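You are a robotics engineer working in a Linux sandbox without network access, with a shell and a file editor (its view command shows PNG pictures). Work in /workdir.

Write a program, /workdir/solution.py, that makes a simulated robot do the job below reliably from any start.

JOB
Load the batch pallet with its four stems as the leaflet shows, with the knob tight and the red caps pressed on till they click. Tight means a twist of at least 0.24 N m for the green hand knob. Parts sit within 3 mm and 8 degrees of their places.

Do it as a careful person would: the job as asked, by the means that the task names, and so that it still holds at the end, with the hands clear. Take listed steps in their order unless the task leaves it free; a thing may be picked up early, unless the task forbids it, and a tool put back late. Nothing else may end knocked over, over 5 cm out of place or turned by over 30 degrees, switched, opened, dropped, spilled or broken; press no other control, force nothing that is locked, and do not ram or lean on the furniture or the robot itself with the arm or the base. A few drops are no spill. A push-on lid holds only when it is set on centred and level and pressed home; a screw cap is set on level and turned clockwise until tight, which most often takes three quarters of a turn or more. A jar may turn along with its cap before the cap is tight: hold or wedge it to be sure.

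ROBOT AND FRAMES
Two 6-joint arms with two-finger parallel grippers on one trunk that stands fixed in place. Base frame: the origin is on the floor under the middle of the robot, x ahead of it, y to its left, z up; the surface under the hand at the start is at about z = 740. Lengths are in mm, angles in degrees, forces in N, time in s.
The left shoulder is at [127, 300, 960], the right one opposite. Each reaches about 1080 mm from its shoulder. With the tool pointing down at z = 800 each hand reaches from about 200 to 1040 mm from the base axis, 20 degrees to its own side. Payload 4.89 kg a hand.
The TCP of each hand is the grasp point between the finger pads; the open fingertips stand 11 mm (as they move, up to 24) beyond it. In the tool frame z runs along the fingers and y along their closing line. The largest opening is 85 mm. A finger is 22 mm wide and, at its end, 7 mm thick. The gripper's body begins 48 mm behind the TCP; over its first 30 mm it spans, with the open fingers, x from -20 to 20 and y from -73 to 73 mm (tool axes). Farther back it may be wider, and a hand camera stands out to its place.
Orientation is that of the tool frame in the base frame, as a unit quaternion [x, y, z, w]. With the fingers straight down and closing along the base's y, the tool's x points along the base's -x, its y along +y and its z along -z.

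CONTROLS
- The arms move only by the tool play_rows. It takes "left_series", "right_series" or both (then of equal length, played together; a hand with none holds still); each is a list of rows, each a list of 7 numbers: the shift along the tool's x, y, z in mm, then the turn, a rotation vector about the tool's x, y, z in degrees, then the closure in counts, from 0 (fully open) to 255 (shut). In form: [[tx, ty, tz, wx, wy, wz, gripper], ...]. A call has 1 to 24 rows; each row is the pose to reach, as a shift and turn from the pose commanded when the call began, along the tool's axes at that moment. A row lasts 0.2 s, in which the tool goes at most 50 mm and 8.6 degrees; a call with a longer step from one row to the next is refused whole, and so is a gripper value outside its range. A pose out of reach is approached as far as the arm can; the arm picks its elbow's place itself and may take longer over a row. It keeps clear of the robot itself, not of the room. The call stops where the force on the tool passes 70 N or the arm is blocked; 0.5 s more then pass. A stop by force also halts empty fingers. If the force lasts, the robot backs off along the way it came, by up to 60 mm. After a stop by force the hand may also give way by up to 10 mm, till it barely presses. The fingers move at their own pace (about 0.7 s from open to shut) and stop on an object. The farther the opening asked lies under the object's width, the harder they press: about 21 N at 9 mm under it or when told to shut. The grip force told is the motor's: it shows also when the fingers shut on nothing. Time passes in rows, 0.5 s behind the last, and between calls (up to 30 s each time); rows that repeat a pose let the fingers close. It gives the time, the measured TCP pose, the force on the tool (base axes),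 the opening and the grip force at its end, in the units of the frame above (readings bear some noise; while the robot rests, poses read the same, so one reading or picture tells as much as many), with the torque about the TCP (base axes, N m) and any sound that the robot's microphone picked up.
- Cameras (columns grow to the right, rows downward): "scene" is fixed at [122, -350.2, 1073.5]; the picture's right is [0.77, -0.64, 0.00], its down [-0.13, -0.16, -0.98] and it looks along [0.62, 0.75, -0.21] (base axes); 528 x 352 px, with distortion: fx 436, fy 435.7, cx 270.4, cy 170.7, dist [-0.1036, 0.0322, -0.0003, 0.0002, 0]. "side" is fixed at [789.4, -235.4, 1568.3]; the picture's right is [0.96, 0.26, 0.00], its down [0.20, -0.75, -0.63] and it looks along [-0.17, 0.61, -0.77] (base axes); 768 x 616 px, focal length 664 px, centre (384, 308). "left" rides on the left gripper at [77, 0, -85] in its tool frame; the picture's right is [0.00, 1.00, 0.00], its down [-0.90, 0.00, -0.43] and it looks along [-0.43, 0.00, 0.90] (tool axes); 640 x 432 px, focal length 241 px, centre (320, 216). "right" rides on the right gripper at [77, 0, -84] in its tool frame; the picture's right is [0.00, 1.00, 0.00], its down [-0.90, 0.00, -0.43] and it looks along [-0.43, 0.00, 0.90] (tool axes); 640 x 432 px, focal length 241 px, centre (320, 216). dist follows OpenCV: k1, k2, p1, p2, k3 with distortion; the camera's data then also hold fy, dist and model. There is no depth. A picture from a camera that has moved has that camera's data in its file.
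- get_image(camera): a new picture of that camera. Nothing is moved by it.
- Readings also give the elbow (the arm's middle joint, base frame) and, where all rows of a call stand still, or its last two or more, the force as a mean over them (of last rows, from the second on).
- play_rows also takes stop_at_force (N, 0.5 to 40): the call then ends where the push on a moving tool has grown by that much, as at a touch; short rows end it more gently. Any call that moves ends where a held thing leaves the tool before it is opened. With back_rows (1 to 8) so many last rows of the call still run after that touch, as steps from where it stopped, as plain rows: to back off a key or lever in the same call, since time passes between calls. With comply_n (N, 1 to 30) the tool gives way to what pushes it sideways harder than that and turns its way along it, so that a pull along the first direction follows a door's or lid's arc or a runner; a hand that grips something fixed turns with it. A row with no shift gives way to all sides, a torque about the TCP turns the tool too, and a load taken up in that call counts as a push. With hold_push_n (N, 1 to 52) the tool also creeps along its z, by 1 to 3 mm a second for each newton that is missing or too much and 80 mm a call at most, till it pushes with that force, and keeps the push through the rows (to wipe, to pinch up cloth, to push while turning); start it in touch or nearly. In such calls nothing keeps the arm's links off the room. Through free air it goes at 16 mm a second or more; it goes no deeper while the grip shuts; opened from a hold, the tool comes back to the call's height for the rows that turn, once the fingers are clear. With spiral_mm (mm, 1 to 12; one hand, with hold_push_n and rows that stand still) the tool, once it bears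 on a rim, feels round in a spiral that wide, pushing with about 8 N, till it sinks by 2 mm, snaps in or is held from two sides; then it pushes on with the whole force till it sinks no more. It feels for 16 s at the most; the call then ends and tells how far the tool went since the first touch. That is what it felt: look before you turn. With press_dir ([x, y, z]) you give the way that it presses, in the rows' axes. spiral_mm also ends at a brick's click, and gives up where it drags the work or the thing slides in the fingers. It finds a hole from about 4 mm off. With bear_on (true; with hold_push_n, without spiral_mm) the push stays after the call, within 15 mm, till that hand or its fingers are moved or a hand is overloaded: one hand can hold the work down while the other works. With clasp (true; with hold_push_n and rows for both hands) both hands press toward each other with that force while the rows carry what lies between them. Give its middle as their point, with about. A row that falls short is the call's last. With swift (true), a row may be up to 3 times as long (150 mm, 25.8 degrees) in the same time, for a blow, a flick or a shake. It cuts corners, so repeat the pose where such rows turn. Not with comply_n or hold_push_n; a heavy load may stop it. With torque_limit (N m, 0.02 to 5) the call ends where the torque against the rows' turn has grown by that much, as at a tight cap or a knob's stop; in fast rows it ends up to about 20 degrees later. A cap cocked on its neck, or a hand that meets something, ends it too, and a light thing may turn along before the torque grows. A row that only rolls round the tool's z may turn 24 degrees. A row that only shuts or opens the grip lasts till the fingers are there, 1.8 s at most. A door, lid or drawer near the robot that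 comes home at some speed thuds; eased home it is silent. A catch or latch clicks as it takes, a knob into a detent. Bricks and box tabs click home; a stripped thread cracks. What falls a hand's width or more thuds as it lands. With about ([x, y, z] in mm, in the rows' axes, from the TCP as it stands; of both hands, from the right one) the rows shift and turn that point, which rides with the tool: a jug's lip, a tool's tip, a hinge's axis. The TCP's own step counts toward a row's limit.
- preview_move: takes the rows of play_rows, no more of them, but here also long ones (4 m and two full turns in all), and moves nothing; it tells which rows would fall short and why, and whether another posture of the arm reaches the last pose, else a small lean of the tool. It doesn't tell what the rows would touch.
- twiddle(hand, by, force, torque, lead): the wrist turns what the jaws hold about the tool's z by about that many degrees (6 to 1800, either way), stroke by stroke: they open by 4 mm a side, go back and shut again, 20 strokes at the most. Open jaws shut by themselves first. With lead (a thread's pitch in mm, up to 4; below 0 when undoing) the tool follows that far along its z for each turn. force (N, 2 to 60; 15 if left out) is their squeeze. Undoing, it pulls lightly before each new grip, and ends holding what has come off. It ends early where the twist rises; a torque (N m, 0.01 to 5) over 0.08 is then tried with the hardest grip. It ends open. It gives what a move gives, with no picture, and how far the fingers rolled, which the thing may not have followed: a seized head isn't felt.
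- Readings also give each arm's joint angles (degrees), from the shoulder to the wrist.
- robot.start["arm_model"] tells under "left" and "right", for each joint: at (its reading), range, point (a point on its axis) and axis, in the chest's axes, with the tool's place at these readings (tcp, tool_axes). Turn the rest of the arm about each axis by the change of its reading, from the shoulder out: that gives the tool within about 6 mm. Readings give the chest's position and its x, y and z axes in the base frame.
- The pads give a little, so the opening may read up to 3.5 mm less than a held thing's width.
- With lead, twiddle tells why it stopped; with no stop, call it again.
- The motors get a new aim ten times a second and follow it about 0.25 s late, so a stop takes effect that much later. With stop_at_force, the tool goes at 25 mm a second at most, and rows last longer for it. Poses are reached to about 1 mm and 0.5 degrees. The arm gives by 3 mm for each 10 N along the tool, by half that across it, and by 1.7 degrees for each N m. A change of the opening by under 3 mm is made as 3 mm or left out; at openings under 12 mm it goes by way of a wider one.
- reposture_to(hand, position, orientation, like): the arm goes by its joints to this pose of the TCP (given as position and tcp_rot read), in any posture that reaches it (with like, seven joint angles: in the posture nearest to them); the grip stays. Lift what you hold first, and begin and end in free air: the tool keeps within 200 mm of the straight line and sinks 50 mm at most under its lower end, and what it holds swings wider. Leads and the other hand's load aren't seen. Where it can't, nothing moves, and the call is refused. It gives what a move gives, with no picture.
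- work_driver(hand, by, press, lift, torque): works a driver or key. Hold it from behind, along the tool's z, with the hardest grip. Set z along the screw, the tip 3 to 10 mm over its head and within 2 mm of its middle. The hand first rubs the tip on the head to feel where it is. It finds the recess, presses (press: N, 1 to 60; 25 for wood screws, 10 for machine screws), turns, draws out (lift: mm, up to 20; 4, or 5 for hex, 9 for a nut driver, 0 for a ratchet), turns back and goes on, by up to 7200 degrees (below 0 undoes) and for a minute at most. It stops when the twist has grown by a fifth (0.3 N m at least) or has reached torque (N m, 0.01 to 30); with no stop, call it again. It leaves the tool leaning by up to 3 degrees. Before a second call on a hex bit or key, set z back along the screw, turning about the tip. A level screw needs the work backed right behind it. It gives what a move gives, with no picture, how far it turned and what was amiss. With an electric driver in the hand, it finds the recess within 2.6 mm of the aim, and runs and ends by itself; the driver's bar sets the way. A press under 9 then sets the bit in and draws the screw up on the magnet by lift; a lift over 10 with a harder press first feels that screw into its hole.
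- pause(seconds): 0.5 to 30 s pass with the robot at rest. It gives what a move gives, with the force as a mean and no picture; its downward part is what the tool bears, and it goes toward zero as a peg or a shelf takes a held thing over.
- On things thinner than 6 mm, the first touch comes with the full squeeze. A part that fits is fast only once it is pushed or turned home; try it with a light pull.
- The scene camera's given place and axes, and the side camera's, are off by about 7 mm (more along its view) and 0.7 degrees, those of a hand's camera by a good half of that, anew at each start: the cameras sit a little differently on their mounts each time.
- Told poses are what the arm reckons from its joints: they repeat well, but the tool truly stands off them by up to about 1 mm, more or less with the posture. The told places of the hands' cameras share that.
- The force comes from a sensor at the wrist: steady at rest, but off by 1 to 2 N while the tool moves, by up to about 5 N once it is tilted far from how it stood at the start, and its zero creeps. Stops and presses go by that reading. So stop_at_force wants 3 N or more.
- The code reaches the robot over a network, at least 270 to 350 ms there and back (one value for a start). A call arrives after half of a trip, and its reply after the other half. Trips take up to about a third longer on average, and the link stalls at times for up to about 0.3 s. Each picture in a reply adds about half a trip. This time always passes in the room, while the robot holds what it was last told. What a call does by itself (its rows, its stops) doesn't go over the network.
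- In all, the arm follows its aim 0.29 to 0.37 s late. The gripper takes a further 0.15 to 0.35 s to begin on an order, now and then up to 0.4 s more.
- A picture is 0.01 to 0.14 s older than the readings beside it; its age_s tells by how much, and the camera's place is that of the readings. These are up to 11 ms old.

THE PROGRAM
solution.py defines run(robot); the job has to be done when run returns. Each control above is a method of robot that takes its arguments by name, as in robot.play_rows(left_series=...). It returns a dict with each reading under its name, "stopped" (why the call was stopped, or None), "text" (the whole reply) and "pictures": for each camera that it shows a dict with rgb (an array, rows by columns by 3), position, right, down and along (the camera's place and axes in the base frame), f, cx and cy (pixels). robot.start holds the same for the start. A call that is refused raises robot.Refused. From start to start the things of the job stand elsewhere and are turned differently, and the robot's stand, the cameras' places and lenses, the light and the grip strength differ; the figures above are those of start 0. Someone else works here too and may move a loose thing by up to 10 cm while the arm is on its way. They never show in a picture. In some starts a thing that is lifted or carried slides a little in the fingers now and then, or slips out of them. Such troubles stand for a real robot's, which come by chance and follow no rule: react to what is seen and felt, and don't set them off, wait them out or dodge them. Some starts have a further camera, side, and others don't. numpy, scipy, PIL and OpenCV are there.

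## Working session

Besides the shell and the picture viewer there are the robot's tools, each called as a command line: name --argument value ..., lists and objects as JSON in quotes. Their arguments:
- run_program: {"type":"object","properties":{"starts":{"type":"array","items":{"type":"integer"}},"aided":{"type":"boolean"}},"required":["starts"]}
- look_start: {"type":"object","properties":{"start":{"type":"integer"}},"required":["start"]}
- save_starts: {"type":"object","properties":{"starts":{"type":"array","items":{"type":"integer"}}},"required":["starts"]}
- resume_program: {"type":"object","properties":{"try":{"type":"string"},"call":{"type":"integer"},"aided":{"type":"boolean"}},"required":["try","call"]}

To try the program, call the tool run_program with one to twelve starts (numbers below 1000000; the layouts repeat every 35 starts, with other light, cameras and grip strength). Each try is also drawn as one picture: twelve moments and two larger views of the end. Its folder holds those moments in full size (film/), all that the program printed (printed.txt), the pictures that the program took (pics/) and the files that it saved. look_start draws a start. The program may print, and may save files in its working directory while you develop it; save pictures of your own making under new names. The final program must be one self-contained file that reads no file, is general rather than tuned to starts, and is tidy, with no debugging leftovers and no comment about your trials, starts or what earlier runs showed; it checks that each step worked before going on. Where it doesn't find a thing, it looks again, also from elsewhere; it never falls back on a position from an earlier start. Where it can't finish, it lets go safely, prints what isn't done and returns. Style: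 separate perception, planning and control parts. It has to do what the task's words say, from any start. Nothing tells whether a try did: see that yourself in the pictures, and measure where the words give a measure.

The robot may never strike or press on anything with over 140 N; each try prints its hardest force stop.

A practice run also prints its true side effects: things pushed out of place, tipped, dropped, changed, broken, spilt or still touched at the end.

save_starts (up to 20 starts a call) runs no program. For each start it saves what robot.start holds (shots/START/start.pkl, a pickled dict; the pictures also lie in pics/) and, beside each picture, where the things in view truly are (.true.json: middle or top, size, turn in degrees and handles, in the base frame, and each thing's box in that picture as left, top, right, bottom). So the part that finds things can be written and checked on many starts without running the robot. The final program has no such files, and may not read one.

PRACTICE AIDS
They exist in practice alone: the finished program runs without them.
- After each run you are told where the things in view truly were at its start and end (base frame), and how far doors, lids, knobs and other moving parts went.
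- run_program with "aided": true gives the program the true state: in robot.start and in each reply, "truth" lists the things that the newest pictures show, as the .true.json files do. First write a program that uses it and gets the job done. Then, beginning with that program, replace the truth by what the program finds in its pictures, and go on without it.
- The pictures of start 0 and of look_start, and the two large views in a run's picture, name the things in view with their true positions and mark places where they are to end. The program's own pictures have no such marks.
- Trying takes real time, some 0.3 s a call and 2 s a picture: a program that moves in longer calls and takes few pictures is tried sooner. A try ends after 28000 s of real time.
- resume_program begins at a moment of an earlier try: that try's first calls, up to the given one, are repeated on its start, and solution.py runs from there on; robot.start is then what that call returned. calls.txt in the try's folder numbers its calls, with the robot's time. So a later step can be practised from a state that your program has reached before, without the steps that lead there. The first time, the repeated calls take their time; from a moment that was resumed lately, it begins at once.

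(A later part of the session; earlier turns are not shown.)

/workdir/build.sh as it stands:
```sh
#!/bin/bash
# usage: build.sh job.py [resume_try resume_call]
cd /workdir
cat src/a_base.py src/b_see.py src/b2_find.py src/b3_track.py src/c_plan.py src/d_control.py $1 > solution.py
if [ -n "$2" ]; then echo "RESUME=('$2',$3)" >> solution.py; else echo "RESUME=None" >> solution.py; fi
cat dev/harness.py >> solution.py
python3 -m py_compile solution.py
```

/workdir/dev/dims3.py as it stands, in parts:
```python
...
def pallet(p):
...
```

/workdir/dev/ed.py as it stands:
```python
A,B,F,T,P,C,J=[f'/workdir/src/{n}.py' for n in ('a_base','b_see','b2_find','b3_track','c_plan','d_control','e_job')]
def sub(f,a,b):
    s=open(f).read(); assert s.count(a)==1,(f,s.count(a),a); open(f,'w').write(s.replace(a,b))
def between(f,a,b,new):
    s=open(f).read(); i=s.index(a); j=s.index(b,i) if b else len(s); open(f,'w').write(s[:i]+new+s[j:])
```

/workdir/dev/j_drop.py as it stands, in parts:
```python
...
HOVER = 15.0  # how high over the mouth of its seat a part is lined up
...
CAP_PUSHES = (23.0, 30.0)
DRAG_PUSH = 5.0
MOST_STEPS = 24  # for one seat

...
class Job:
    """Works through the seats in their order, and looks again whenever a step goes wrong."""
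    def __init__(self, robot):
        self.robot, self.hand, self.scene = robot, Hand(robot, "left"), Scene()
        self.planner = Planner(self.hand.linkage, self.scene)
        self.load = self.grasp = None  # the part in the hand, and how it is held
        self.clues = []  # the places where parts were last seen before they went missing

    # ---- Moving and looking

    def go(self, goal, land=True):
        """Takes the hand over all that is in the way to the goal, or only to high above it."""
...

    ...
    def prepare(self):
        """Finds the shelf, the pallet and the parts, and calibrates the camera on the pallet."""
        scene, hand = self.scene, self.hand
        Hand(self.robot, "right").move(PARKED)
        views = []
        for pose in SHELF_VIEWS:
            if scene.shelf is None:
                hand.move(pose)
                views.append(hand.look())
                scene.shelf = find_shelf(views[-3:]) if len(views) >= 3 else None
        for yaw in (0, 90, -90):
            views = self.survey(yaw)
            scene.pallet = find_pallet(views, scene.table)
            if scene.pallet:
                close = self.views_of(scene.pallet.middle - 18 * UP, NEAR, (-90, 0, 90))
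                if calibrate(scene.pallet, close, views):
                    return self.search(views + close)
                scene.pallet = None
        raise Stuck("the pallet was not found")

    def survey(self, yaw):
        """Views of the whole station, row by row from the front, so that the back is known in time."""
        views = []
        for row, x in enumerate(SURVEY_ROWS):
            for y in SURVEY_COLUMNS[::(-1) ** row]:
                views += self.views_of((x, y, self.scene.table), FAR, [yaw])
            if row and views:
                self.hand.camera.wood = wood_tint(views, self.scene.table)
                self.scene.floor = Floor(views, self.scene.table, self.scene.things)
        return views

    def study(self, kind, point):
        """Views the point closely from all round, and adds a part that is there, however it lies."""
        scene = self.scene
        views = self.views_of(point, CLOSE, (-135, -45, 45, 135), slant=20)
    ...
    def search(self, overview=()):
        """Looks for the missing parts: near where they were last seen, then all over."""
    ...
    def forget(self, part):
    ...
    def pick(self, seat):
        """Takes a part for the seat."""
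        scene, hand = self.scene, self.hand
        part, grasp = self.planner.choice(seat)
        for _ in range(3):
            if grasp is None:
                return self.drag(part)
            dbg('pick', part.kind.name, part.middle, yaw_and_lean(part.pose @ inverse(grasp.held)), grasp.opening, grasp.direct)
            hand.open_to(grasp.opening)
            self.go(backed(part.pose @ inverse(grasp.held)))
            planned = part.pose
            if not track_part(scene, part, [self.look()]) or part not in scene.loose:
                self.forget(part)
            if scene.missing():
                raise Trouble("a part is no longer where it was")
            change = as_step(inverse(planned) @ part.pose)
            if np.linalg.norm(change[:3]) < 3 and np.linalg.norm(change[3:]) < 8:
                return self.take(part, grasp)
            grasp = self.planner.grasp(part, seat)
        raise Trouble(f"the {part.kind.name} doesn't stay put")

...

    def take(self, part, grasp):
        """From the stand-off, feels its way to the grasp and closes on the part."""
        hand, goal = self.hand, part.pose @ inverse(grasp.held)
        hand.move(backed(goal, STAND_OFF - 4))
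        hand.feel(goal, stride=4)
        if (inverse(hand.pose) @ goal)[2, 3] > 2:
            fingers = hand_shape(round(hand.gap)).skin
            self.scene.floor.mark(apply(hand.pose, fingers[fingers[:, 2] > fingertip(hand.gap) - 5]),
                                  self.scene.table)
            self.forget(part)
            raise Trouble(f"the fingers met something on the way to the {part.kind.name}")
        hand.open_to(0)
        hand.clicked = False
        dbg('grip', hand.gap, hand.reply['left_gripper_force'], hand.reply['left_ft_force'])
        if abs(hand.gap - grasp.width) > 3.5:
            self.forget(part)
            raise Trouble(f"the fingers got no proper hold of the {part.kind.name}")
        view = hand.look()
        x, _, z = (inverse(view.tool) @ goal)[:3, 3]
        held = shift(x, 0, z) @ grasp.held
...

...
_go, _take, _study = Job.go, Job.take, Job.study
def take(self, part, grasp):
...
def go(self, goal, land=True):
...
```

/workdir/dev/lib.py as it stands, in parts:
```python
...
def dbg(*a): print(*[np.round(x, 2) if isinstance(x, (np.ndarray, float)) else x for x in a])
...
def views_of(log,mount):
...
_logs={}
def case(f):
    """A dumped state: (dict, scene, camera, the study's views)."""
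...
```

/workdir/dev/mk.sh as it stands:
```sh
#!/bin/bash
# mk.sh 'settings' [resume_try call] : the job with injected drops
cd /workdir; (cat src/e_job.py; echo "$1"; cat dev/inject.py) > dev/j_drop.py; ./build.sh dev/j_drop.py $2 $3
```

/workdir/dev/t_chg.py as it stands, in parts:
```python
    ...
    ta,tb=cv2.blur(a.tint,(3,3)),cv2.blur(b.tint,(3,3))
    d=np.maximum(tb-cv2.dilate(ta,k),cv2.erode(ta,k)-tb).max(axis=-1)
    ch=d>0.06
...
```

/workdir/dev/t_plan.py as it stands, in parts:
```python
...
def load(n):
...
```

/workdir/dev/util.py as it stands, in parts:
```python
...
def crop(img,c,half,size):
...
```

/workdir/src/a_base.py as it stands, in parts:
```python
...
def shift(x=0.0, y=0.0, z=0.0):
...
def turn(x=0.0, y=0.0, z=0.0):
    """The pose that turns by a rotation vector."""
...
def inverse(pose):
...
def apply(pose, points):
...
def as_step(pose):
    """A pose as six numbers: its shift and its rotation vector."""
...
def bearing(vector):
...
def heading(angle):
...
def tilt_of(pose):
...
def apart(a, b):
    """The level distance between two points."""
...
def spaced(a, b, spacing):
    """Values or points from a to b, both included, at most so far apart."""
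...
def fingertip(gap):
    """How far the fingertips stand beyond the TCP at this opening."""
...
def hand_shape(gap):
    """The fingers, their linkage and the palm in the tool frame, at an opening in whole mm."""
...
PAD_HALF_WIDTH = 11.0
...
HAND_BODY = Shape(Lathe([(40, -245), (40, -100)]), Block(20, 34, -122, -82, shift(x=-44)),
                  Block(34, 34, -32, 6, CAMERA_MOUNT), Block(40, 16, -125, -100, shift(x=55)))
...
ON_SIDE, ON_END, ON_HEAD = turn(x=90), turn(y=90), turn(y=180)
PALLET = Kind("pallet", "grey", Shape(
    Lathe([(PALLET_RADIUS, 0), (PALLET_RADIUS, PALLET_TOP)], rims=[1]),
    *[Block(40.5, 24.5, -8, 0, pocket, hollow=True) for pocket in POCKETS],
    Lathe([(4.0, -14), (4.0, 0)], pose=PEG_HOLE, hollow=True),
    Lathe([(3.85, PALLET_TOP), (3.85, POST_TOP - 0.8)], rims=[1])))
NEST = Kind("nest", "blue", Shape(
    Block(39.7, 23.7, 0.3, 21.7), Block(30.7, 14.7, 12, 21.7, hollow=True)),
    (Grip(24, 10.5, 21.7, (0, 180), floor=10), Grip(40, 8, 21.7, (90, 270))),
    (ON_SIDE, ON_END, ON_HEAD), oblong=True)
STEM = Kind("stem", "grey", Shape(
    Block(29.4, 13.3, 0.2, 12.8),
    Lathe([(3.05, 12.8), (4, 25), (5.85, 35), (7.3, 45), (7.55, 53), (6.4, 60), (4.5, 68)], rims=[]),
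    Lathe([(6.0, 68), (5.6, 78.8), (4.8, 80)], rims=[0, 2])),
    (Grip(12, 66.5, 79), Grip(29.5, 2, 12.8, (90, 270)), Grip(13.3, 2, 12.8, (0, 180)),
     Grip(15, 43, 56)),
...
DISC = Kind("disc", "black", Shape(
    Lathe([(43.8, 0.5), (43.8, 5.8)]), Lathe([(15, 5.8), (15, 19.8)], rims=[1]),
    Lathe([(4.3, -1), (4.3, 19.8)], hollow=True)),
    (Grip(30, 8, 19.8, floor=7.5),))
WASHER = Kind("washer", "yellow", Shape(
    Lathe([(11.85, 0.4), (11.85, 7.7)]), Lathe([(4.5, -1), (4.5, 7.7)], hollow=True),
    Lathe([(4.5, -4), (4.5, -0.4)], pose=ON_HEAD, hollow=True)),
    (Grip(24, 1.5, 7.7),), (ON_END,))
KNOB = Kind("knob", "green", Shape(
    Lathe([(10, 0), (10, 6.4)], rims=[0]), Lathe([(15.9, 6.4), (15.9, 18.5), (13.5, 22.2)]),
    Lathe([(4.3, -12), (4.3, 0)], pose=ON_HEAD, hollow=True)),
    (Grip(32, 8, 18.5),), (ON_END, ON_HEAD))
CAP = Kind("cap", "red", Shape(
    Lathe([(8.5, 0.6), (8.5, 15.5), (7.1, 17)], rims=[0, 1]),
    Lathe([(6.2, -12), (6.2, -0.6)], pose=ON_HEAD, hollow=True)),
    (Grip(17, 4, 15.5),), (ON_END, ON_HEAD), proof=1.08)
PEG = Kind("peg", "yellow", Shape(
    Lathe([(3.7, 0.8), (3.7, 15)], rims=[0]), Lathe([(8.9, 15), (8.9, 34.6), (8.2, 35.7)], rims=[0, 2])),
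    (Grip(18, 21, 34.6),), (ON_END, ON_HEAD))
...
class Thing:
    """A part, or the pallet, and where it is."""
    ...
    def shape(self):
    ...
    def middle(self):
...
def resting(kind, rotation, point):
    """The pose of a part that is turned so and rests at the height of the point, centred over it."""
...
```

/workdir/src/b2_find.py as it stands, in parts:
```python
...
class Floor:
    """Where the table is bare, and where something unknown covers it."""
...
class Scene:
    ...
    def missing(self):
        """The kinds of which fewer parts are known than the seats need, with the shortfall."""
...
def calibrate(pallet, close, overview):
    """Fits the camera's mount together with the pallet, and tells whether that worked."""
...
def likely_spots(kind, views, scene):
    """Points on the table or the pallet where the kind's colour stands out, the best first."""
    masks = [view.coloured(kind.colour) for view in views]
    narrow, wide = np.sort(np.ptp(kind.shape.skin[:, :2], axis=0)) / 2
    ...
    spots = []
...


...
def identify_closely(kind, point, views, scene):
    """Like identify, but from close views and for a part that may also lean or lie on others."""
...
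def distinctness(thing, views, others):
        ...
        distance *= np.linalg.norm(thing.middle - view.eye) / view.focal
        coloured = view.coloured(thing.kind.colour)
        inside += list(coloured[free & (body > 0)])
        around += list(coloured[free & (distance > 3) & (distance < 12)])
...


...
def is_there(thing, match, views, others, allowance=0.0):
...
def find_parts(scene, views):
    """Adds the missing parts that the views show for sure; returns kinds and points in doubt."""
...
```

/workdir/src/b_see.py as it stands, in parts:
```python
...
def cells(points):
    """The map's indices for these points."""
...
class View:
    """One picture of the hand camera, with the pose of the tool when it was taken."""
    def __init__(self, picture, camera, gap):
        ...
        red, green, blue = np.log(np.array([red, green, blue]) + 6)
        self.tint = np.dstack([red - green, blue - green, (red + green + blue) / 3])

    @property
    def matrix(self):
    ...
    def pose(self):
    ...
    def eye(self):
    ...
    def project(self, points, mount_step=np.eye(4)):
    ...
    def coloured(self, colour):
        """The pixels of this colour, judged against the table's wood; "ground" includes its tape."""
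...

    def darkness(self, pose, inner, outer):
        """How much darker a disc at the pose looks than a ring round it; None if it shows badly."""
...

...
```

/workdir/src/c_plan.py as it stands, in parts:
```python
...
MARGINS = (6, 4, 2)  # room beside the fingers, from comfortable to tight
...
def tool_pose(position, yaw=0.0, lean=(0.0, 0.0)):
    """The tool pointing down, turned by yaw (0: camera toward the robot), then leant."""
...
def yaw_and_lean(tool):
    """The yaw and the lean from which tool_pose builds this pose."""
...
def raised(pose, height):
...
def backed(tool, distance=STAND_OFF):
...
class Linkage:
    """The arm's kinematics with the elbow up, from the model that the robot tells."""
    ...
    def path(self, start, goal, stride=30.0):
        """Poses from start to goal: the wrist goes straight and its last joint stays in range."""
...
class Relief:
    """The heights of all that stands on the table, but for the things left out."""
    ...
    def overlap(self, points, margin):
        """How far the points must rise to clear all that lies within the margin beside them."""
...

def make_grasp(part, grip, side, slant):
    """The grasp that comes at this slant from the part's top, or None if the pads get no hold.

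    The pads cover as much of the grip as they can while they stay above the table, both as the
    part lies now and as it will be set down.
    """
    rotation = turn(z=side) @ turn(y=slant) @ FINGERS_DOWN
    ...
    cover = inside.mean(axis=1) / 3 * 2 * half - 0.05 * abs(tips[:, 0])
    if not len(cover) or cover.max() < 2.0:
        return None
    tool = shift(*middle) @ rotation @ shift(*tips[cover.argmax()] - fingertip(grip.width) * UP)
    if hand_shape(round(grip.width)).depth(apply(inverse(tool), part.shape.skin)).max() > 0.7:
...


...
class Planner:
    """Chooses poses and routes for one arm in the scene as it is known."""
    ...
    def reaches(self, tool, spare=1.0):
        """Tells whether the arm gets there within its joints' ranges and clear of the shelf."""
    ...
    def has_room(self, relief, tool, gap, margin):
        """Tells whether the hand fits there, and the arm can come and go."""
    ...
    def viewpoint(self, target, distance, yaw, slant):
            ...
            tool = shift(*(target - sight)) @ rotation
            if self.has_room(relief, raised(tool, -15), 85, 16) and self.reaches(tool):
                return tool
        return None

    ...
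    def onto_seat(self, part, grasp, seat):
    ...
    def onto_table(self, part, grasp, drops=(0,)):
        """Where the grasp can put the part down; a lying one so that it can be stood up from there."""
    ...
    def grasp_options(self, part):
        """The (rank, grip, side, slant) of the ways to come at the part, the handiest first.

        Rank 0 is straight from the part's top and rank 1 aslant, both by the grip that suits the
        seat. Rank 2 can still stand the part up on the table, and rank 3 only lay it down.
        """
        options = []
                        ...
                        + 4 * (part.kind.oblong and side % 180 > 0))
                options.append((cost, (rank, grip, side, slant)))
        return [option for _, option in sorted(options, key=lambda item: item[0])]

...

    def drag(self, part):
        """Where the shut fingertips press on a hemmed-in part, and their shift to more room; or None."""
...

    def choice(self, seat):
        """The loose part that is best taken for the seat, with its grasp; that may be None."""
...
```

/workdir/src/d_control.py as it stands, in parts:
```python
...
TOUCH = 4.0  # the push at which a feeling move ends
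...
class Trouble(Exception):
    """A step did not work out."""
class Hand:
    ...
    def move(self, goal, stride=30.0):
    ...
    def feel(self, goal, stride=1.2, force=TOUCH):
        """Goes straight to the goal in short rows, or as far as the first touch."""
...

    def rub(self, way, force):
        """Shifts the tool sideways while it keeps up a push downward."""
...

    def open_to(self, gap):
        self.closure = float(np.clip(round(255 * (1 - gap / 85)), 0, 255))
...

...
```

View /workdir/dev/a.png

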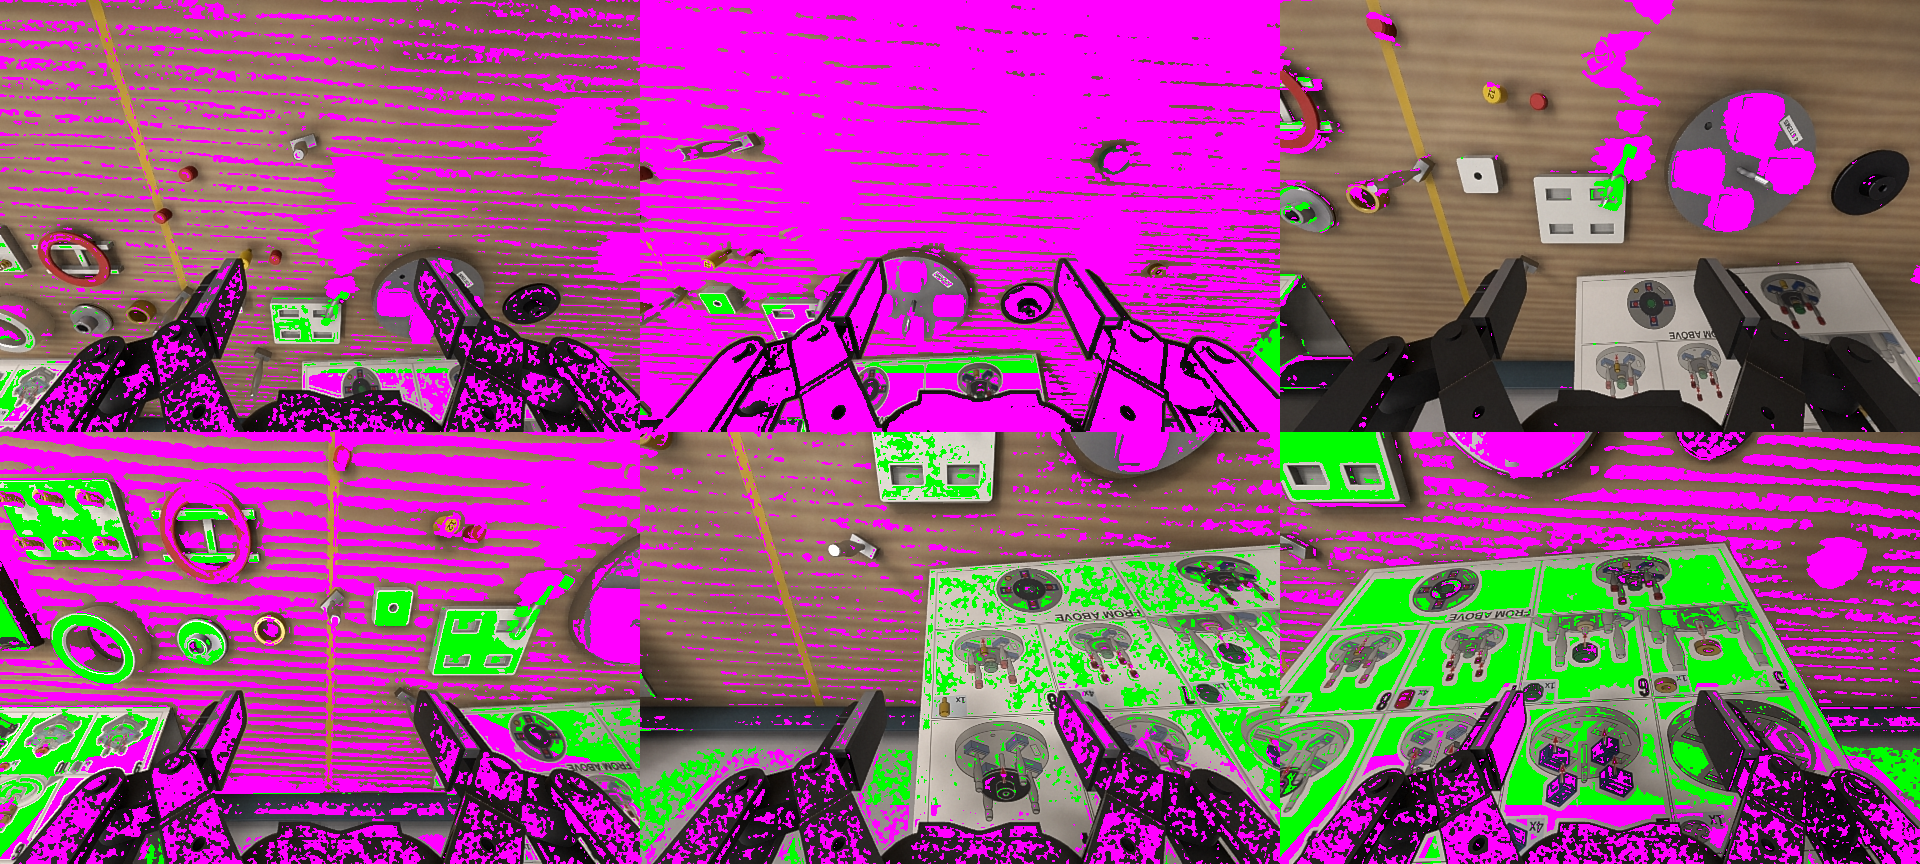

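```bash
cd /workdir; sed -i 's/    d=np.maximum(tb-cv2/    tb=tb-np.median(tb-ta,axis=(0,1))\n    d=np.maximum(tb-cv2/' dev/t_chg.py; python3 dev/t_chg.py
```

```text
(no output)
```

View /workdir/dev/a.png

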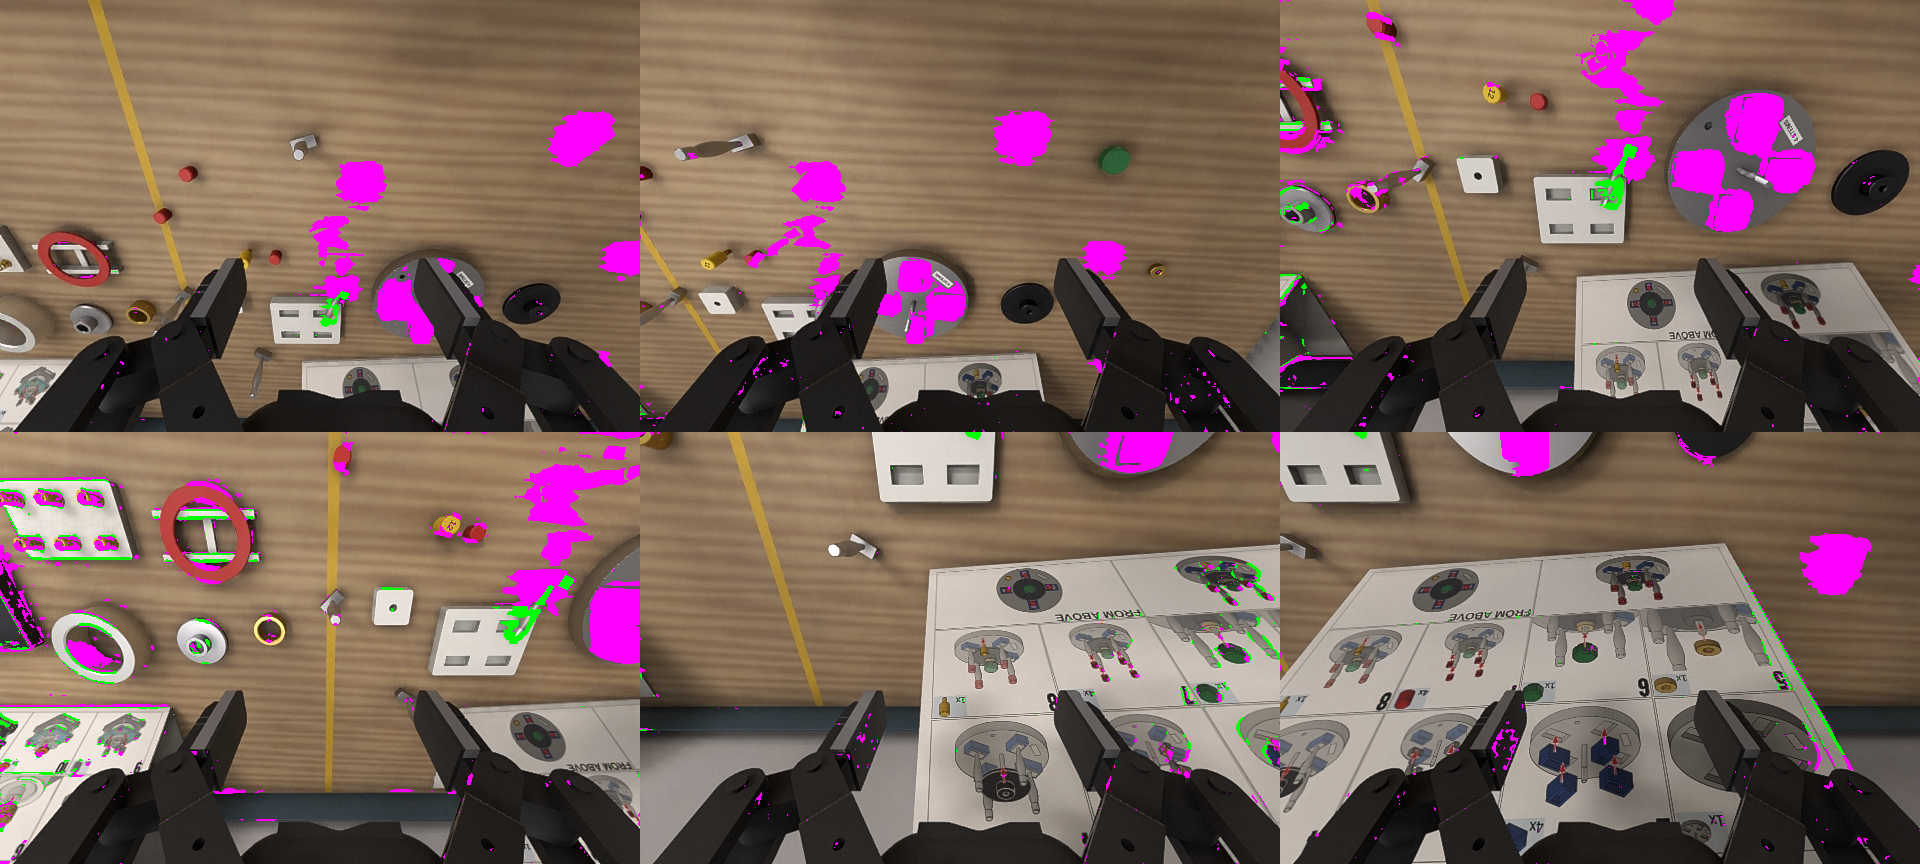

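```bash
cd /workdir; cp -r src dev/src_025; cat > dev/e1.py <<'E'
exec(open('/workdir/dev/ed.py').read())
sub(B,'''        self.tint = np.dstack([red - green, blue - green, (red + green + blue) / 3])
''','''        self.tint = np.dstack([red - green, blue - green, (red + green + blue) / 3])
        self.new = True  # the pixels that may show something new
''')
sub(B,'''    def darkness(self, pose, inner, outer):''','''    def compare(self, earlier):
        """Keeps as new only the pixels that differ from an earlier view from the same place."""
        before, now = (cv2.blur(view.tint, (3, 3)) for view in (earlier, self))
        now -= np.median(now - before, axis=(0, 1))
        brush = np.ones((7, 7), np.uint8)
        beyond = np.maximum(now - cv2.dilate(before, brush), cv2.erode(before, brush) - now)
        self.new = beyond.max(axis=-1) > 0.05

    def darkness(self, pose, inner, outer):''')
sub(F,'masks = [view.coloured(kind.colour) for view in views]','masks = [view.coloured(kind.colour) & view.new for view in views]')
sub(F,'coloured = view.coloured(thing.kind.colour)\n','coloured = view.coloured(thing.kind.colour) & view.new\n')
E
python3 dev/e1.py; cat > dev/t_chg.py <<'E'
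exec(open('/workdir/dev/lib.py').read())
D,sc,cam,_=case('/workdir/runs/025_start26/state_0413_study.pkl')
log=_logs['/workdir/runs/025_start26']
vs={v.call:v for v in views_of(log[:440],cam)}
old=[vs[i] for i in range(9,32,2)]; new=[vs[i] for i in range(416,439,2)]
for a,b in zip(old,new): b.compare(a)
print(sc.missing().values(), likely_spots(STEM,new,sc), likely_spots(CAP,new,sc))
d=find_parts(sc,new)
print([(k.name,p.round()) for k,p in d])
D,sc,cam,views=case('/workdir/runs/025_start26/state_0251_study.pkl')
for k,p in d:
    if k is STEM and apart(p,(609,305))<60:
        t,m=identify_closely(STEM,p,views,sc); print(t.middle,tilt_of(t.pose),m,is_there(t,m,views,sc.things)); sc.loose.append(t)
        t,m=identify_closely(CAP,np.array([590,305,748.]),views,sc); print(t.middle,tilt_of(t.pose),m,is_there(t,m,views,sc.things))
E
time python3 dev/t_chg.py
```

```text
dict_values([1, 1]) [array([660. , 474. , 762.5]), array([540. , 476. , 762.5]), array([588. , 426. , 762.5]), array([624. , 512. , 762.5]), array([620. , 300. , 740.5]), array([586. , 522. , 762.5]), array([620. , 380. , 762.5]), array([596. , 416. , 784.5]), array([598. , 458. , 784.5]), array([632. , 474. , 784.5]), array([536. , 422. , 762.5]), array([612. , 388. , 784.5])] [array([590. , 304. , 740.5])]
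   evidence cap [590.53 304.34 748.7 ] 0.0 Match(share=0.7580110889227465, count=109) 1.07
[('cap', array([591., 304., 749.])), ('stem', array([610., 304., 751.])), ('stem', array([641., 449., 773.])), ('stem', array([598., 488., 795.]))]
   rests stem [608.27 303.71 751.41] 97.7 Match(share=0.32224312389098814, count=752) True
   leans stem [609.57 304.37 762.27] 85.75 Match(share=0.8533688173199017, count=813)
   evidence stem [609.57 304.37 762.27] 85.75 Match(share=0.8533688173199017, count=813) 1.01
[609.57397327 304.36634958 762.26610352] 85.74906628491746 Match(share=0.8533688173199017, count=813) True
   rests cap [590.43 304.54 748.7 ] 0.0 Match(share=0.9338842975206612, count=121) True
   open end []
   open end [-0.29 -0.27  0.37  0.55]
   evidence cap [590.43 304.54 748.7 ] 0.0 Match(share=0.9338842975206612, count=121) 1.2
[590.43038041 304.53866291 748.7       ] 0.0 Match(share=0.9338842975206612, count=121) True
real	1m43.020s
user	1m40.409s
sys	0m1.569s
```

```bash
cd /workdir; cat > dev/e1.py <<'E'
exec(open('/workdir/dev/ed.py').read())
# first views
sub(J,'''        self.clues = []  # the places where parts were last seen before they went missing
''','''        self.clues = []  # the places where parts were last seen before they went missing
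        self.first_views = []  # the survey of the station as it was at the beginning
''')
sub(J,'''                if calibrate(scene.pallet, close, views):
                    return self.search(views + close)
''','''                if calibrate(scene.pallet, close, views):
                    self.search(views + close)
                    self.first_views = views
                    return
''')
sub(J,'''                self.scene.floor = Floor(views, self.scene.table, self.scene.things)
        return views
''','''                self.scene.floor = Floor(views, self.scene.table, self.scene.things)
        for view, earlier in product(views, self.first_views):
            if abs(as_step(inverse(earlier.tool) @ view.tool)).max() < 4:
                view.compare(earlier)
        return views
''')
# no drag
between(J,'    def drag(self, part):','    def take(self, part, grasp):','')
sub(J,'''            if grasp is None:
                return self.drag(part)
''','''            if grasp is None:
                self.forget(part)
                raise Trouble(f"there is no room to take the {part.kind.name}")
''')
sub(J,'DRAG_PUSH = 5.0\n','')
between(C,'    def rub(self, way, force):','    def open_to(self, gap):','')
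between(P,'    def drag(self, part):','    def choice(self, seat):','')
# viewpoints
sub(P,'''            if self.has_room(relief, raised(tool, -15), 85, 16) and self.reaches(tool):
''','''            if self.reaches(tool) and all(self.has_room(relief, raised(tool, -15), gap, 16)
                                          for gap in (85, 40, 0)):
''')
# off-centre grasps
sub(P,'''def make_grasp(part, grip, side, slant):
    """The grasp that comes at this slant from the part's top, or None if the pads get no hold.

    The pads cover as much of the grip as they can while they stay above the table, both as the
    part lies now and as it will be set down.
''','''def make_grasp(part, grip, side, slant, aside):
    """The grasp that comes at this slant from the part's top, or None if the pads get no hold.

    The pads cover as much of the grip as they can while they stay above the table, both as the
    part lies now and as it will be set down. From there they are moved aside by so much.
''')
sub(P,'''    if not len(cover) or cover.max() < 2.0:
        return None
''','''    if len(cover):
        cover *= tips[:, 0] == tips[cover.argmax(), 0] + aside
    if cover.max(initial=0) < 2.0:
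        return None
''')
sub(P,'''        """The (rank, grip, side, slant) of the ways to come at the part, the handiest first.

        Rank 0 is straight from the part's top and rank 1 aslant, both by the grip that suits the
        seat. Rank 2 can still stand the part up on the table, and rank 3 only lay it down.
''','''        """The ranks and the make_grasp arguments of the ways to take the part, the handiest first.

        Rank 0 is straight from the part's top and rank 1 aslant, both by the grip that suits the
        seat. Rank 2 can still stand the part up on the table, and rank 3 only lay it down.
''')
between(P,'''                options.append((cost, (rank, grip, side, slant)))''','''    def choice(self, seat):''','''                options.append((cost, rank, (grip, side, slant, 0)))
                options += [(cost + 500, max(rank, 2), (grip, side, slant, aside)) for aside in (7, -7)]
        return [option[1:] for option in sorted(options, key=lambda option: option[0])]

    def grasp(self, part, seat):
        """The best grasp to take the part to its seat or, failing that, to a better rest."""
        options, relief, made, puts = self.grasp_options(part), Relief(self.scene, [part]), {}, {}
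        for (worst, margin), (rank, way) in product([*product(range(4), MARGINS), (3, 0)], options):
            if rank > worst:
                continue
            if way not in made:
                made[way] = make_grasp(part, *way)
            grip, side, slant, aside = way
            grasp, opening = made[way], grip.width + 2 * margin + 5
            direct = worst < 2 and tilt_of(part.pose) < 10
            if not grasp or not self.has_room(relief, part.pose @ inverse(grasp.held), opening, margin):
                continue
            key = direct, grip, side if part.kind.oblong else 0, slant, aside
            if key not in puts:
                puts[key] = self.onto_seat(part, grasp, seat) if direct else self.onto_table(part, grasp)
            if puts[key] is not None:
                return replace(grasp, opening=opening, direct=direct)
        return None

''')
E
python3 dev/e1.py; grep -n "def room" -A6 src/c_plan.py; grep -n "\.room(" src/*.py; cat > dev/t_hem.py <<'E'
exec(open('/workdir/dev/lib.py').read())
import time
for f,k in (('025_start20/state_0543','cap'),('025_start20/state_0687','cap'),('025_start28/state_0506','washer')):
    D,sc,cam,views=case(f'/workdir/runs/{f}_study.pkl')
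    pl=Planner(Linkage(D['start'],'left'),sc); part=sc.loose[-1]; seat=next(s for s in sc.seats if not s.done and s.kind is part.kind and (not s.base or s.base.part))
    t0=time.time(); g=pl.grasp(part,seat)
    print(f,part.middle.round(),time.time()-t0, g and (g.opening,g.direct,yaw_and_lean(part.pose@inverse(g.held)),as_step(g.held).round(1)))
E
python3 dev/t_hem.py
```

```text
135:    def room(self, level, barred):
136-        """A map of the distance to all that is higher than the level or barred; negative within."""
137-        taken = np.uint8((self.grown[0] > level) | barred)
138-        return CELL * (cv2.distanceTransform(1 - taken, cv2.DIST_L2, 5)
139-                       - cv2.distanceTransform(taken, cv2.DIST_L2, 5))
140-
141-
src/c_plan.py:285:        room = Relief(self.scene, [part]).room(table + 1, ~self.scene.floor.bare)
025_start20/state_0543 [565. 359. 749.] 0.8031234741210938 (22, False, (np.float64(30.011120231763876), array([ 15.00504218, -25.97785035])), array([-6.9, -0. , 16.7,  7.9, 29.3, 29.3]))
025_start20/state_0687 [567. 358. 749.] 0.5403077602386475 None
025_start28/state_0506 [474. 372. 766.] 1.7228035926818848 (29, False, (np.float64(-44.99066774095881), array([-0., -0.])), array([  -7. ,    0. ,   25.6,  -68.9, -166.3,    0. ]))
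```

```bash
cd /workdir; cat > dev/t_hem2.py <<'E'
exec(open('/workdir/dev/lib.py').read())
D,sc,cam,views=case(f'/workdir/runs/025_start20/state_0687_study.pkl')
pl=Planner(Linkage(D['start'],'left'),sc); part=sc.loose[-1]
print(apart(part.middle,sc.pallet.middle), bearing(part.middle-sc.pallet.middle), sc.pallet.yaw)
rel=Relief(sc,[part]); out=[]
for rank,way in pl.grasp_options(part):
    g=make_grasp(part,*way)
    if not g: continue
    tool=part.pose@inverse(g.held)
    o=[rel.overlap(apply(tool,hand_shape(round(17+5+2*m)).skin),m) for m in (0,2)]
    out.append((round(o[0],1),round(o[1],1),rank,way[1:],round(rel.overlap(apply(tool,HAND_BODY.skin),10)),pl.has_room(rel,tool,22,0),pl.onto_table(part,g) is not None if o[0]<-0.4 else None))
out.sort(key=lambda o:o[:2])
for o in out[:14]: print(o)
r,c=cells(part.middle); H=rel.grown[0][r-25:r+25,c-25:c+25]-740
im=cv2.applyColorMap(np.uint8(np.clip(H*5,0,255)),cv2.COLORMAP_JET); im=cv2.resize(im,None,fx=10,fy=10,interpolation=cv2.INTER_NEAREST); cv2.circle(im,(255,255),42,(255,255,255),1)
cv2.imwrite('dev/a.png',np.hstack([im,crop(views[0].rgb,views[0].project(part.middle[None])[0],100,500)[...,::-1],crop(views[2].rgb,views[2].project(part.middle[None])[0],100,500)[...,::-1]]))
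E
python3 dev/t_hem2.py
```

```text
92.82955205194894 -145.74899355896184 -87.87489815852311
(1.9, 1.7, 3, (330, 120, 0), 19, False, None)
(1.9, 1.7, 3, (150, -120, 0), -17, False, None)
(9.3, 11.0, 3, (315, 150, 0), -46, False, None)
(9.3, 11.0, 3, (135, -150, 0), -72, False, None)
(9.8, 9.6, 3, (330, 150, 0), -46, False, None)
(9.8, 9.6, 3, (150, -150, 0), -72, False, None)
(11.2, 12.8, 3, (345, 150, 0), -46, False, None)
(11.2, 12.8, 3, (165, -150, 0), -72, False, None)
(11.4, 17.6, 3, (300, 120, 0), 19, False, None)
(11.4, 17.6, 3, (120, -120, 0), -17, False, None)
(13.4, 15.1, 3, (300, 150, 0), -46, False, None)
(13.4, 15.1, 3, (120, -150, 0), -72, False, None)
(13.4, 16.9, 3, (0, 150, 0), -46, False, None)
(13.4, 16.9, 3, (180, -150, 0), -72, False, None)
```

View /workdir/dev/a.png

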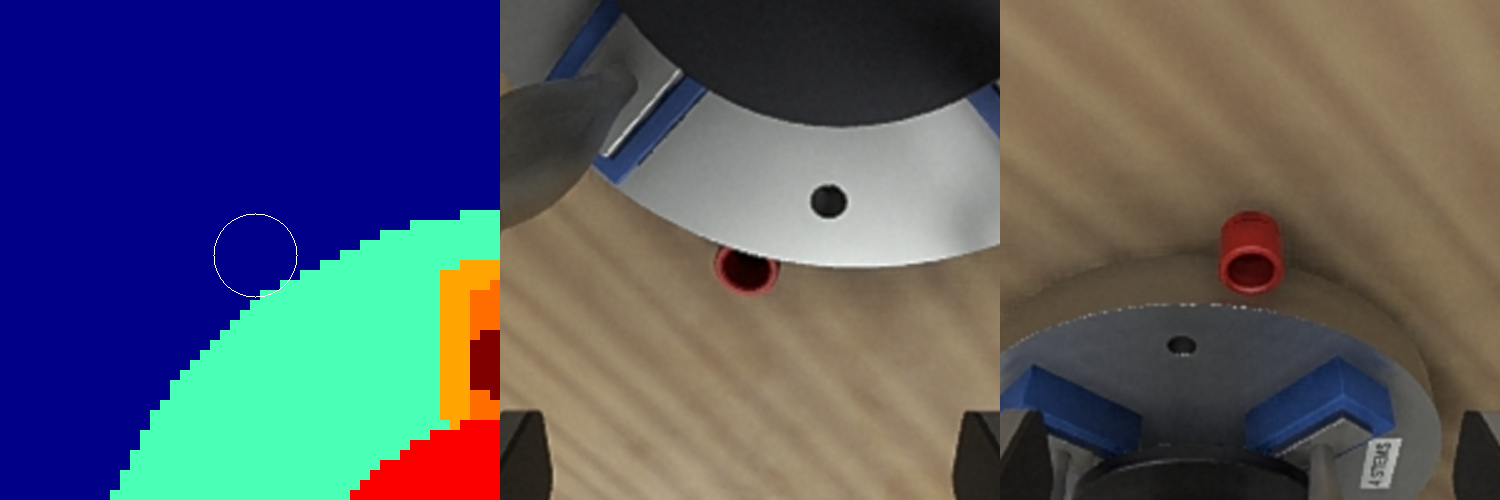

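```bash
cd /workdir; cp dev/src_025/c_plan.py src/c_plan.py; cat > dev/e1.py <<'E'
exec(open('/workdir/dev/ed.py').read())
sub(P,'''            if self.has_room(relief, raised(tool, -15), 85, 16) and self.reaches(tool):
''','''            if self.reaches(tool) and all(self.has_room(relief, raised(tool, -15), gap, 16)
                                          for gap in (85, 40, 0)):
''')
between(P,'    def drag(self, part):','    def choice(self, seat):','''    def shove(self, part):
        """The first and last pose of shut fingers that push a part to more room, or None."""
        whole, others = Relief(self.scene), Relief(self.scene, [part])
        skin = apply(part.pose, part.shape.skin)
        level = skin[:, 2].min() + 3
        room, ways = others.room(level, ~self.scene.floor.open), []
        for length, way in product((30, 50, 75), range(0, 360, 10)):
            rooms = [room[cells(skin + step * heading(way))].min() for step in spaced(0, length, 4)]
            if min(rooms) > min(rooms[0], 6) - 2.5 and rooms[-1] > rooms[0] + 4:
                ways.append((0.15 * length - min(rooms[-1], 35), length, way))
        for (_, length, way), lean, yaw, aside in product(sorted(ways), self.LEANS[:9],
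                                                          range(0, 360, 90), (0, 4, -4)):
            ahead = heading(way)
            behind = ((skin - part.middle) @ ahead).min() - PAD_HALF_WIDTH - 5
            x, y, _ = part.middle + behind * ahead + aside * heading(way + 90)
            tool = backed(tool_pose((x, y, level + 0.2 * np.hypot(*lean)), way + yaw, lean), fingertip(0))
            track = [shift(*step * ahead) @ tool for step in spaced(0, length + 6, 15)]
            if self.has_room(whole, tool, 0, 2) and all(self.has_room(others, pose, 0, 2) for pose in track):
                return tool, track[-1]
        return None

''')
sub(J,'''                self.forget(part)
                raise Trouble(f"there is no room to take the {part.kind.name}")
''','''                return self.shove(part)
''')
sub(J,'''    def take(self, part, grasp):''','''    def shove(self, part):
        """Pushes a part that the jaws can't get round into the open, to be found there anew."""
        hand, poses = self.hand, self.planner.shove(part)
        dbg('shove', part.kind.name, part.middle, poses and (poses[0][:3, 3], yaw_and_lean(poses[0]), poses[1][:3, 3]))
        if poses is None:
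            self.forget(part)
            raise Trouble(f"there is no room to take the {part.kind.name}")
        first, last = poses
        hand.open_to(0)
        self.go(backed(first, 2 * HOVER))
        self.forget(part)
        if hand.feel(first, stride=4):
            hand.feel(last, stride=4, force=2 * TOUCH)
        dbg('shoved', hand.pose[:3, 3], hand.reply['stopped'], hand.reply['left_ft_force'])
        hand.move(backed(hand.aim))

    def take(self, part, grasp):''')
E
python3 dev/e1.py; cat > dev/t_hem.py <<'E'
exec(open('/workdir/dev/lib.py').read())
import time
for f,k in (('025_start20/state_0543','cap'),('025_start20/state_0687','cap'),('025_start28/state_0506','washer')):
    D,sc,cam,views=case(f'/workdir/runs/{f}_study.pkl')
    pl=Planner(Linkage(D['start'],'left'),sc); part=sc.loose[-1]; seat=next(s for s in sc.seats if not s.done and s.kind is part.kind and (not s.base or s.base.part))
    t0=time.time(); g=pl.grasp(part,seat); s=pl.shove(part)
    print(f,part.middle.round(),time.time()-t0, g, s and (s[0][:3,3].round(),yaw_and_lean(s[0]),s[1][:3,3].round()))
# parts against the pallet's wall, all round
rng=np.random.default_rng(0)
D,sc,cam,views=case(f'/workdir/runs/025_start20/state_0543_study.pkl'); sc.loose.pop()
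pl=Planner(Linkage(D['start'],'left'),sc)
for kind,tumble,r in ((CAP,ON_END,8.5),(CAP,np.eye(4),8.5),(PEG,ON_END,9),(WASHER,np.eye(4),12),(STEM,turn(x=89),15),(STEM,np.eye(4),7),(NEST,np.eye(4),12),(KNOB,ON_END,16)):
    res=''
    for a in range(0,360,30):
        yaw=a+90 if tumble is ON_END or tumble[2,2]>.9 else a
        part=Thing(kind,resting(kind,turn(z=yaw)@tumble,np.r_[sc.pallet.middle[:2]+(85.5+r)*heading(a)[:2],740.5])); sc.loose.append(part)
        seat=next(s for s in sc.seats if s.kind is kind)
        res+='g' if pl.grasp(part,seat) else 's' if pl.shove(part) else '-'
        sc.loose.pop()
    print(kind.name,round(tilt_of(tumble)),res,flush=True)
E
time python3 dev/t_hem.py
```

```text
025_start20/state_0543 [565. 359. 749.] 2.1832027435302734 None None
025_start20/state_0687 [567. 358. 749.] 2.003679037094116 None None
025_start28/state_0506 [474. 372. 766.] 2.222923755645752 None None
cap 90 ------------
cap 0 ----s--s----
peg 90 -------sss--
washer 0 --sssssssss-
stem 89 --ssssssss--
stem 0 gggggggggggg
nest 0 g-gggggggggg
knob 90 --sssssssss-
real	2m29.776s
user	2m27.036s
sys	0m0.404s
```

```bash
cd /workdir; sed -i 's/range(0, 360, 90), (0, 4, -4)):/range(0, 360, 90), (0, 4, -4, 8, -8)):/' src/c_plan.py; time python3 dev/t_hem.py
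```

```text
025_start20/state_0543 [565. 359. 749.] 2.3108999729156494 None (array([545., 375., 770.]), (np.float64(-69.99999999999999), array([ 10.60660172, -10.60660172])), array([573., 299., 770.]))
025_start20/state_0687 [567. 358. 749.] 2.304241418838501 None (array([572., 330., 770.]), (np.float64(130.0), array([ 10.60660172, -10.60660172])), array([520., 392., 770.]))
025_start28/state_0506 [474. 372. 766.] 3.0276308059692383 None None
cap 90 -ssssssssss-
cap 0 -ssssssssss-
peg 90 --sssssssss-
washer 0 --sssssssss-
stem 89 --ssssssss--
stem 0 gggggggggggg
nest 0 g-gggggggggg
knob 90 --sssssssss-
real	2m16.377s
user	2m14.762s
sys	0m0.478s
```

```bash
cd /workdir; dev/mk.sh "SEED=0; WHEN=(0.1,0.6); DROP=dict(nest=.2,stem=.4,disc=.5,washer=.7,knob=.8,cap=.5,peg=1)" 025_start20 665; sed -n '/^\[66[0-6]\]/p' runs/025_start20/log.txt | cut -c1-140; grep -n "^66[3-7]" runs/025_start20/calls.txt | cut -c1-100
```

```text
[660] peck 0.34 [0.1, -1.3, 2.8] None
[660] height 0.34
[661] press 23.0 None snap [641.7 465.7 862.4] [-4.7, -2.3, 24.4]
[662] eased [641.5 465.7 862.5] [1.5, -2.3, 5.7]
[665]    assembly 0.91/979 [0.15 -0.10 0.04 0.00 0.00 -0.05]
[665]    sits cap 0.97/59 [-0.22 -0.87 -0.55 0.01 -0.11 -70.2] 1.05 0.10
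[665] drag cap [565.3 359.4 748.7] [[556.8 359.4 781.1] [20.0 [0.00 -0.00]] [-40.0 0.00 0.00]]
663:663 1676.5 s play_rows
664:664 1677.8 s play_rows
665:665 1678.2 s get_image
666:666 1681.2 s play_rows
667:667 1684.7 s play_rows
```

resume_program --try "025_start20" --call 665 --aided true

```text
start 20: the program ran to its end; ended at 1678 s after 0 calls; force stops 0; side effects: none; picture: runs/026_start20/film.png
truly, at the start (base frame, mm): round batch pallet middle [642.0, 411.0, 780.0], turned -88.0 degrees; blue stem nest middle [690.0, 769.0, 751.0], turned 90.0 degrees; blasted stem middle [785.0, 90.0, 780.0], turned -121.0 degrees; blue stem nest middle [519.0, 603.0, 751.0], turned 11.0 degrees; blasted stem middle [512.0, 252.0, 780.0], turned 101.0 degrees; blue stem nest middle [408.0, 372.0, 751.0], turned 177.0 degrees; blasted stem middle [534.0, 128.0, 780.0], turned 143.0 degrees; blue stem nest middle [550.0, 732.0, 751.0], turned 77.0 degrees; blasted stem middle [726.0, 107.0, 780.0], turned -151.0 degrees; black clamp disc middle [635.0, 614.0, 750.0], turned 144.0 degrees; thick brass washer middle [735.0, 651.0, 744.0], turned 107.0 degrees; yellow batch peg middle [364.0, 109.0, 758.0], turned 113.0 degrees; red masking cap middle [538.0, 296.0, 748.0], turned 35.0 degrees; red masking cap middle [398.0, 213.0, 748.0], turned -178.0 degrees; red masking cap middle [465.0, 291.0, 748.0], turned 154.0 degrees; red masking cap middle [416.0, 274.0, 748.0], turned -34.0 degrees
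truly, at the end (base frame, mm): round batch pallet middle [642.0, 411.0, 780.0], turned -88.0 degrees; blue stem nest middle [640.0, 466.0, 765.0], turned 92.0 degrees; blasted stem middle [587.0, 409.0, 806.0], turned -178.0 degrees; blue stem nest middle [587.0, 409.0, 765.0], turned -178.0 degrees; blasted stem middle [645.0, 355.0, 806.0], turned -89.0 degrees; blue stem nest middle [645.0, 355.0, 765.0], turned -88.0 degrees; blasted stem middle [698.0, 412.0, 806.0], turned -178.0 degrees; blue stem nest middle [698.0, 412.0, 765.0], turned 2.0 degrees; blasted stem middle [640.0, 466.0, 806.0], turned -89.0 degrees; black clamp disc middle [643.0, 410.0, 788.0], turned 166.0 degrees; thick brass washer middle [642.0, 411.0, 802.0], turned -126.0 degrees; yellow batch peg middle [364.0, 109.0, 758.0], turned 113.0 degrees; red masking cap middle [645.0, 356.0, 842.0], turned 31.0 degrees; red masking cap middle [640.0, 465.0, 842.0], turned 86.0 degrees; red masking cap middle [564.0, 359.0, 748.0], turned 134.0 degrees; red masking cap middle [698.0, 412.0, 842.0], turned 8.0 degrees
Looking again: the part slipped out of the fingers.
Looking again: the part slipped out of the fingers.
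Looking again: the part slipped out of the fingers.
Looking again: the part slipped out of the fingers.
", line 2056, in go
    return _go(self, goal, land)
  File "solution.py", line 1610, in go
    self.hand.follow(route if land else route[:-1])
    ~~~~~~~~~~~~~~~~^^^^^^^^^^^^^^^^^^^^^^^^^^^^^^^
  File "solution.py", line 1525, in follow
    if not self.play(way):
           ~~~~~~~~~^^^^^
  File "solution.py", line 1516, in play
    reply = self.robot.play_rows(**{self.side + "_series": rows}, **options)
  File "solution.py", line 2107, in call
    assert n == name, ('replay differs', len(s.log), n, name)
           ^^^^^^^^^
AssertionError: ('replay differs', 338, 'get_image', 'play_rows')
```

```bash
cd /workdir; d=$(ls -d runs/026*); grep -E "shove|STUDY|TROUBLE|Error|DROP" $d/log.txt | tail -12 | cut -c1-160
```

```text
[70] STUDY nest [546.8 512.5 751.2] got [546.4 512.4 751.2] 180.0 51.1 truth [nest 545.0 512.0 751.0 180 52.0] 6.4
[141] STUDY nest [480.5 460.5 760.3] got [480.3 460.1 760.4] 90.0 -120.9 truth [nest 479.0 460.0 760.0 90 -120.0] 6.1
[166] STUDY nest [480.1 460.5 750.4] got [480.5 460.7 751.2] 0.00 0.00 truth [nest 480.0 461.0 751.0 0 -160.0] 6.2
[191] DROP stem 2 25 [531.4 265.6 874.0] from pallet 183.3 0.00
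[191] TROUBLE the part slipped out of the fingers
[214] STUDY stem [522.8 258.3 780.4] got [522.6 258.1 780.4] 0.00 0.00 truth [stem 522.0 258.0 780.0 0 111.0] 6.1
[264] DROP stem 8 16 [667.7 355.4 951.0] from pallet 60.2 0.00
[264] TROUBLE the part slipped out of the fingers
[288] STUDY stem [682.5 291.3 780.4] got [682.4 291.2 780.4] 0.00 0.00 truth [stem 681.0 291.0 780.0 0 -119.0] 5.5
[317] DROP stem 2 16 [739.7 164.0 913.3] from pallet 264.7 0.00
[317] TROUBLE the part slipped out of the fingers
AssertionError: ('replay differs', 338, 'get_image', 'play_rows')
```

```bash
cd /workdir; cat > dev/from_state.py <<'E'


# ---- dev: go on from a dumped state
def _from_state():
    import pickle, zlib, os
    D = pickle.load(open(STATE, 'rb')); d = os.path.dirname(STATE)
    log = pickle.load(open(d + '/rec.pkl', 'rb'))
    last = [r for n, k, r in log[:D['call'] + 1] if n != 'get_image'][-1]
    start = {**log[0][2], **{k: v for k, v in last.items() if k != 'pictures'}}
    kinds = {k.name: k for k in (PALLET, NEST, STEM, DISC, WASHER, KNOB, CAP, PEG)}
    init = Job.__init__
    def __init__(self, robot):
        robot.start = start; robot.log[0] = ('start', {}, start); init(self, robot)
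    def prepare(self):
        sc, cam = self.scene, self.hand.camera
        cam.mount, cam.wood = D['mount'], D['wood']
        sc.pallet = Thing(PALLET, D['pallet']); sc.shelf = D['shelf']; sc.loose = [Thing(kinds[n], p) for n, p in D['loose']]
        for s, (p, done) in zip(sc.seats, D['seats']): s.part = None if p is None else Thing(s.kind, p); s.done = done
        sc.floor.__dict__.update(pickle.loads(zlib.decompress(open(d + '/floor.z', 'rb').read())))
        self.first_views = [View(r['pictures']['left'], cam, 85) for n, k, r in log[8:32] if n == 'get_image']
    Job.__init__, Job.prepare = __init__, prepare
_from_state()
E
cat > dev/mks.sh <<'E'
#!/bin/bash
# mks.sh run call : go on from the dumped state of that call (then resume_program run call)
cd /workdir; (cat src/e_job.py; echo "SEED=0; WHEN=(0,1); DROP={}; STATE='/workdir/runs/$1/state_$(printf %04d $2)_study.pkl'"; cat dev/inject.py dev/from_state.py) > dev/j_drop.py; ./build.sh dev/j_drop.py
E
chmod +x dev/mks.sh; dev/mks.sh 025_start20 687
```

```text
(no output)
```

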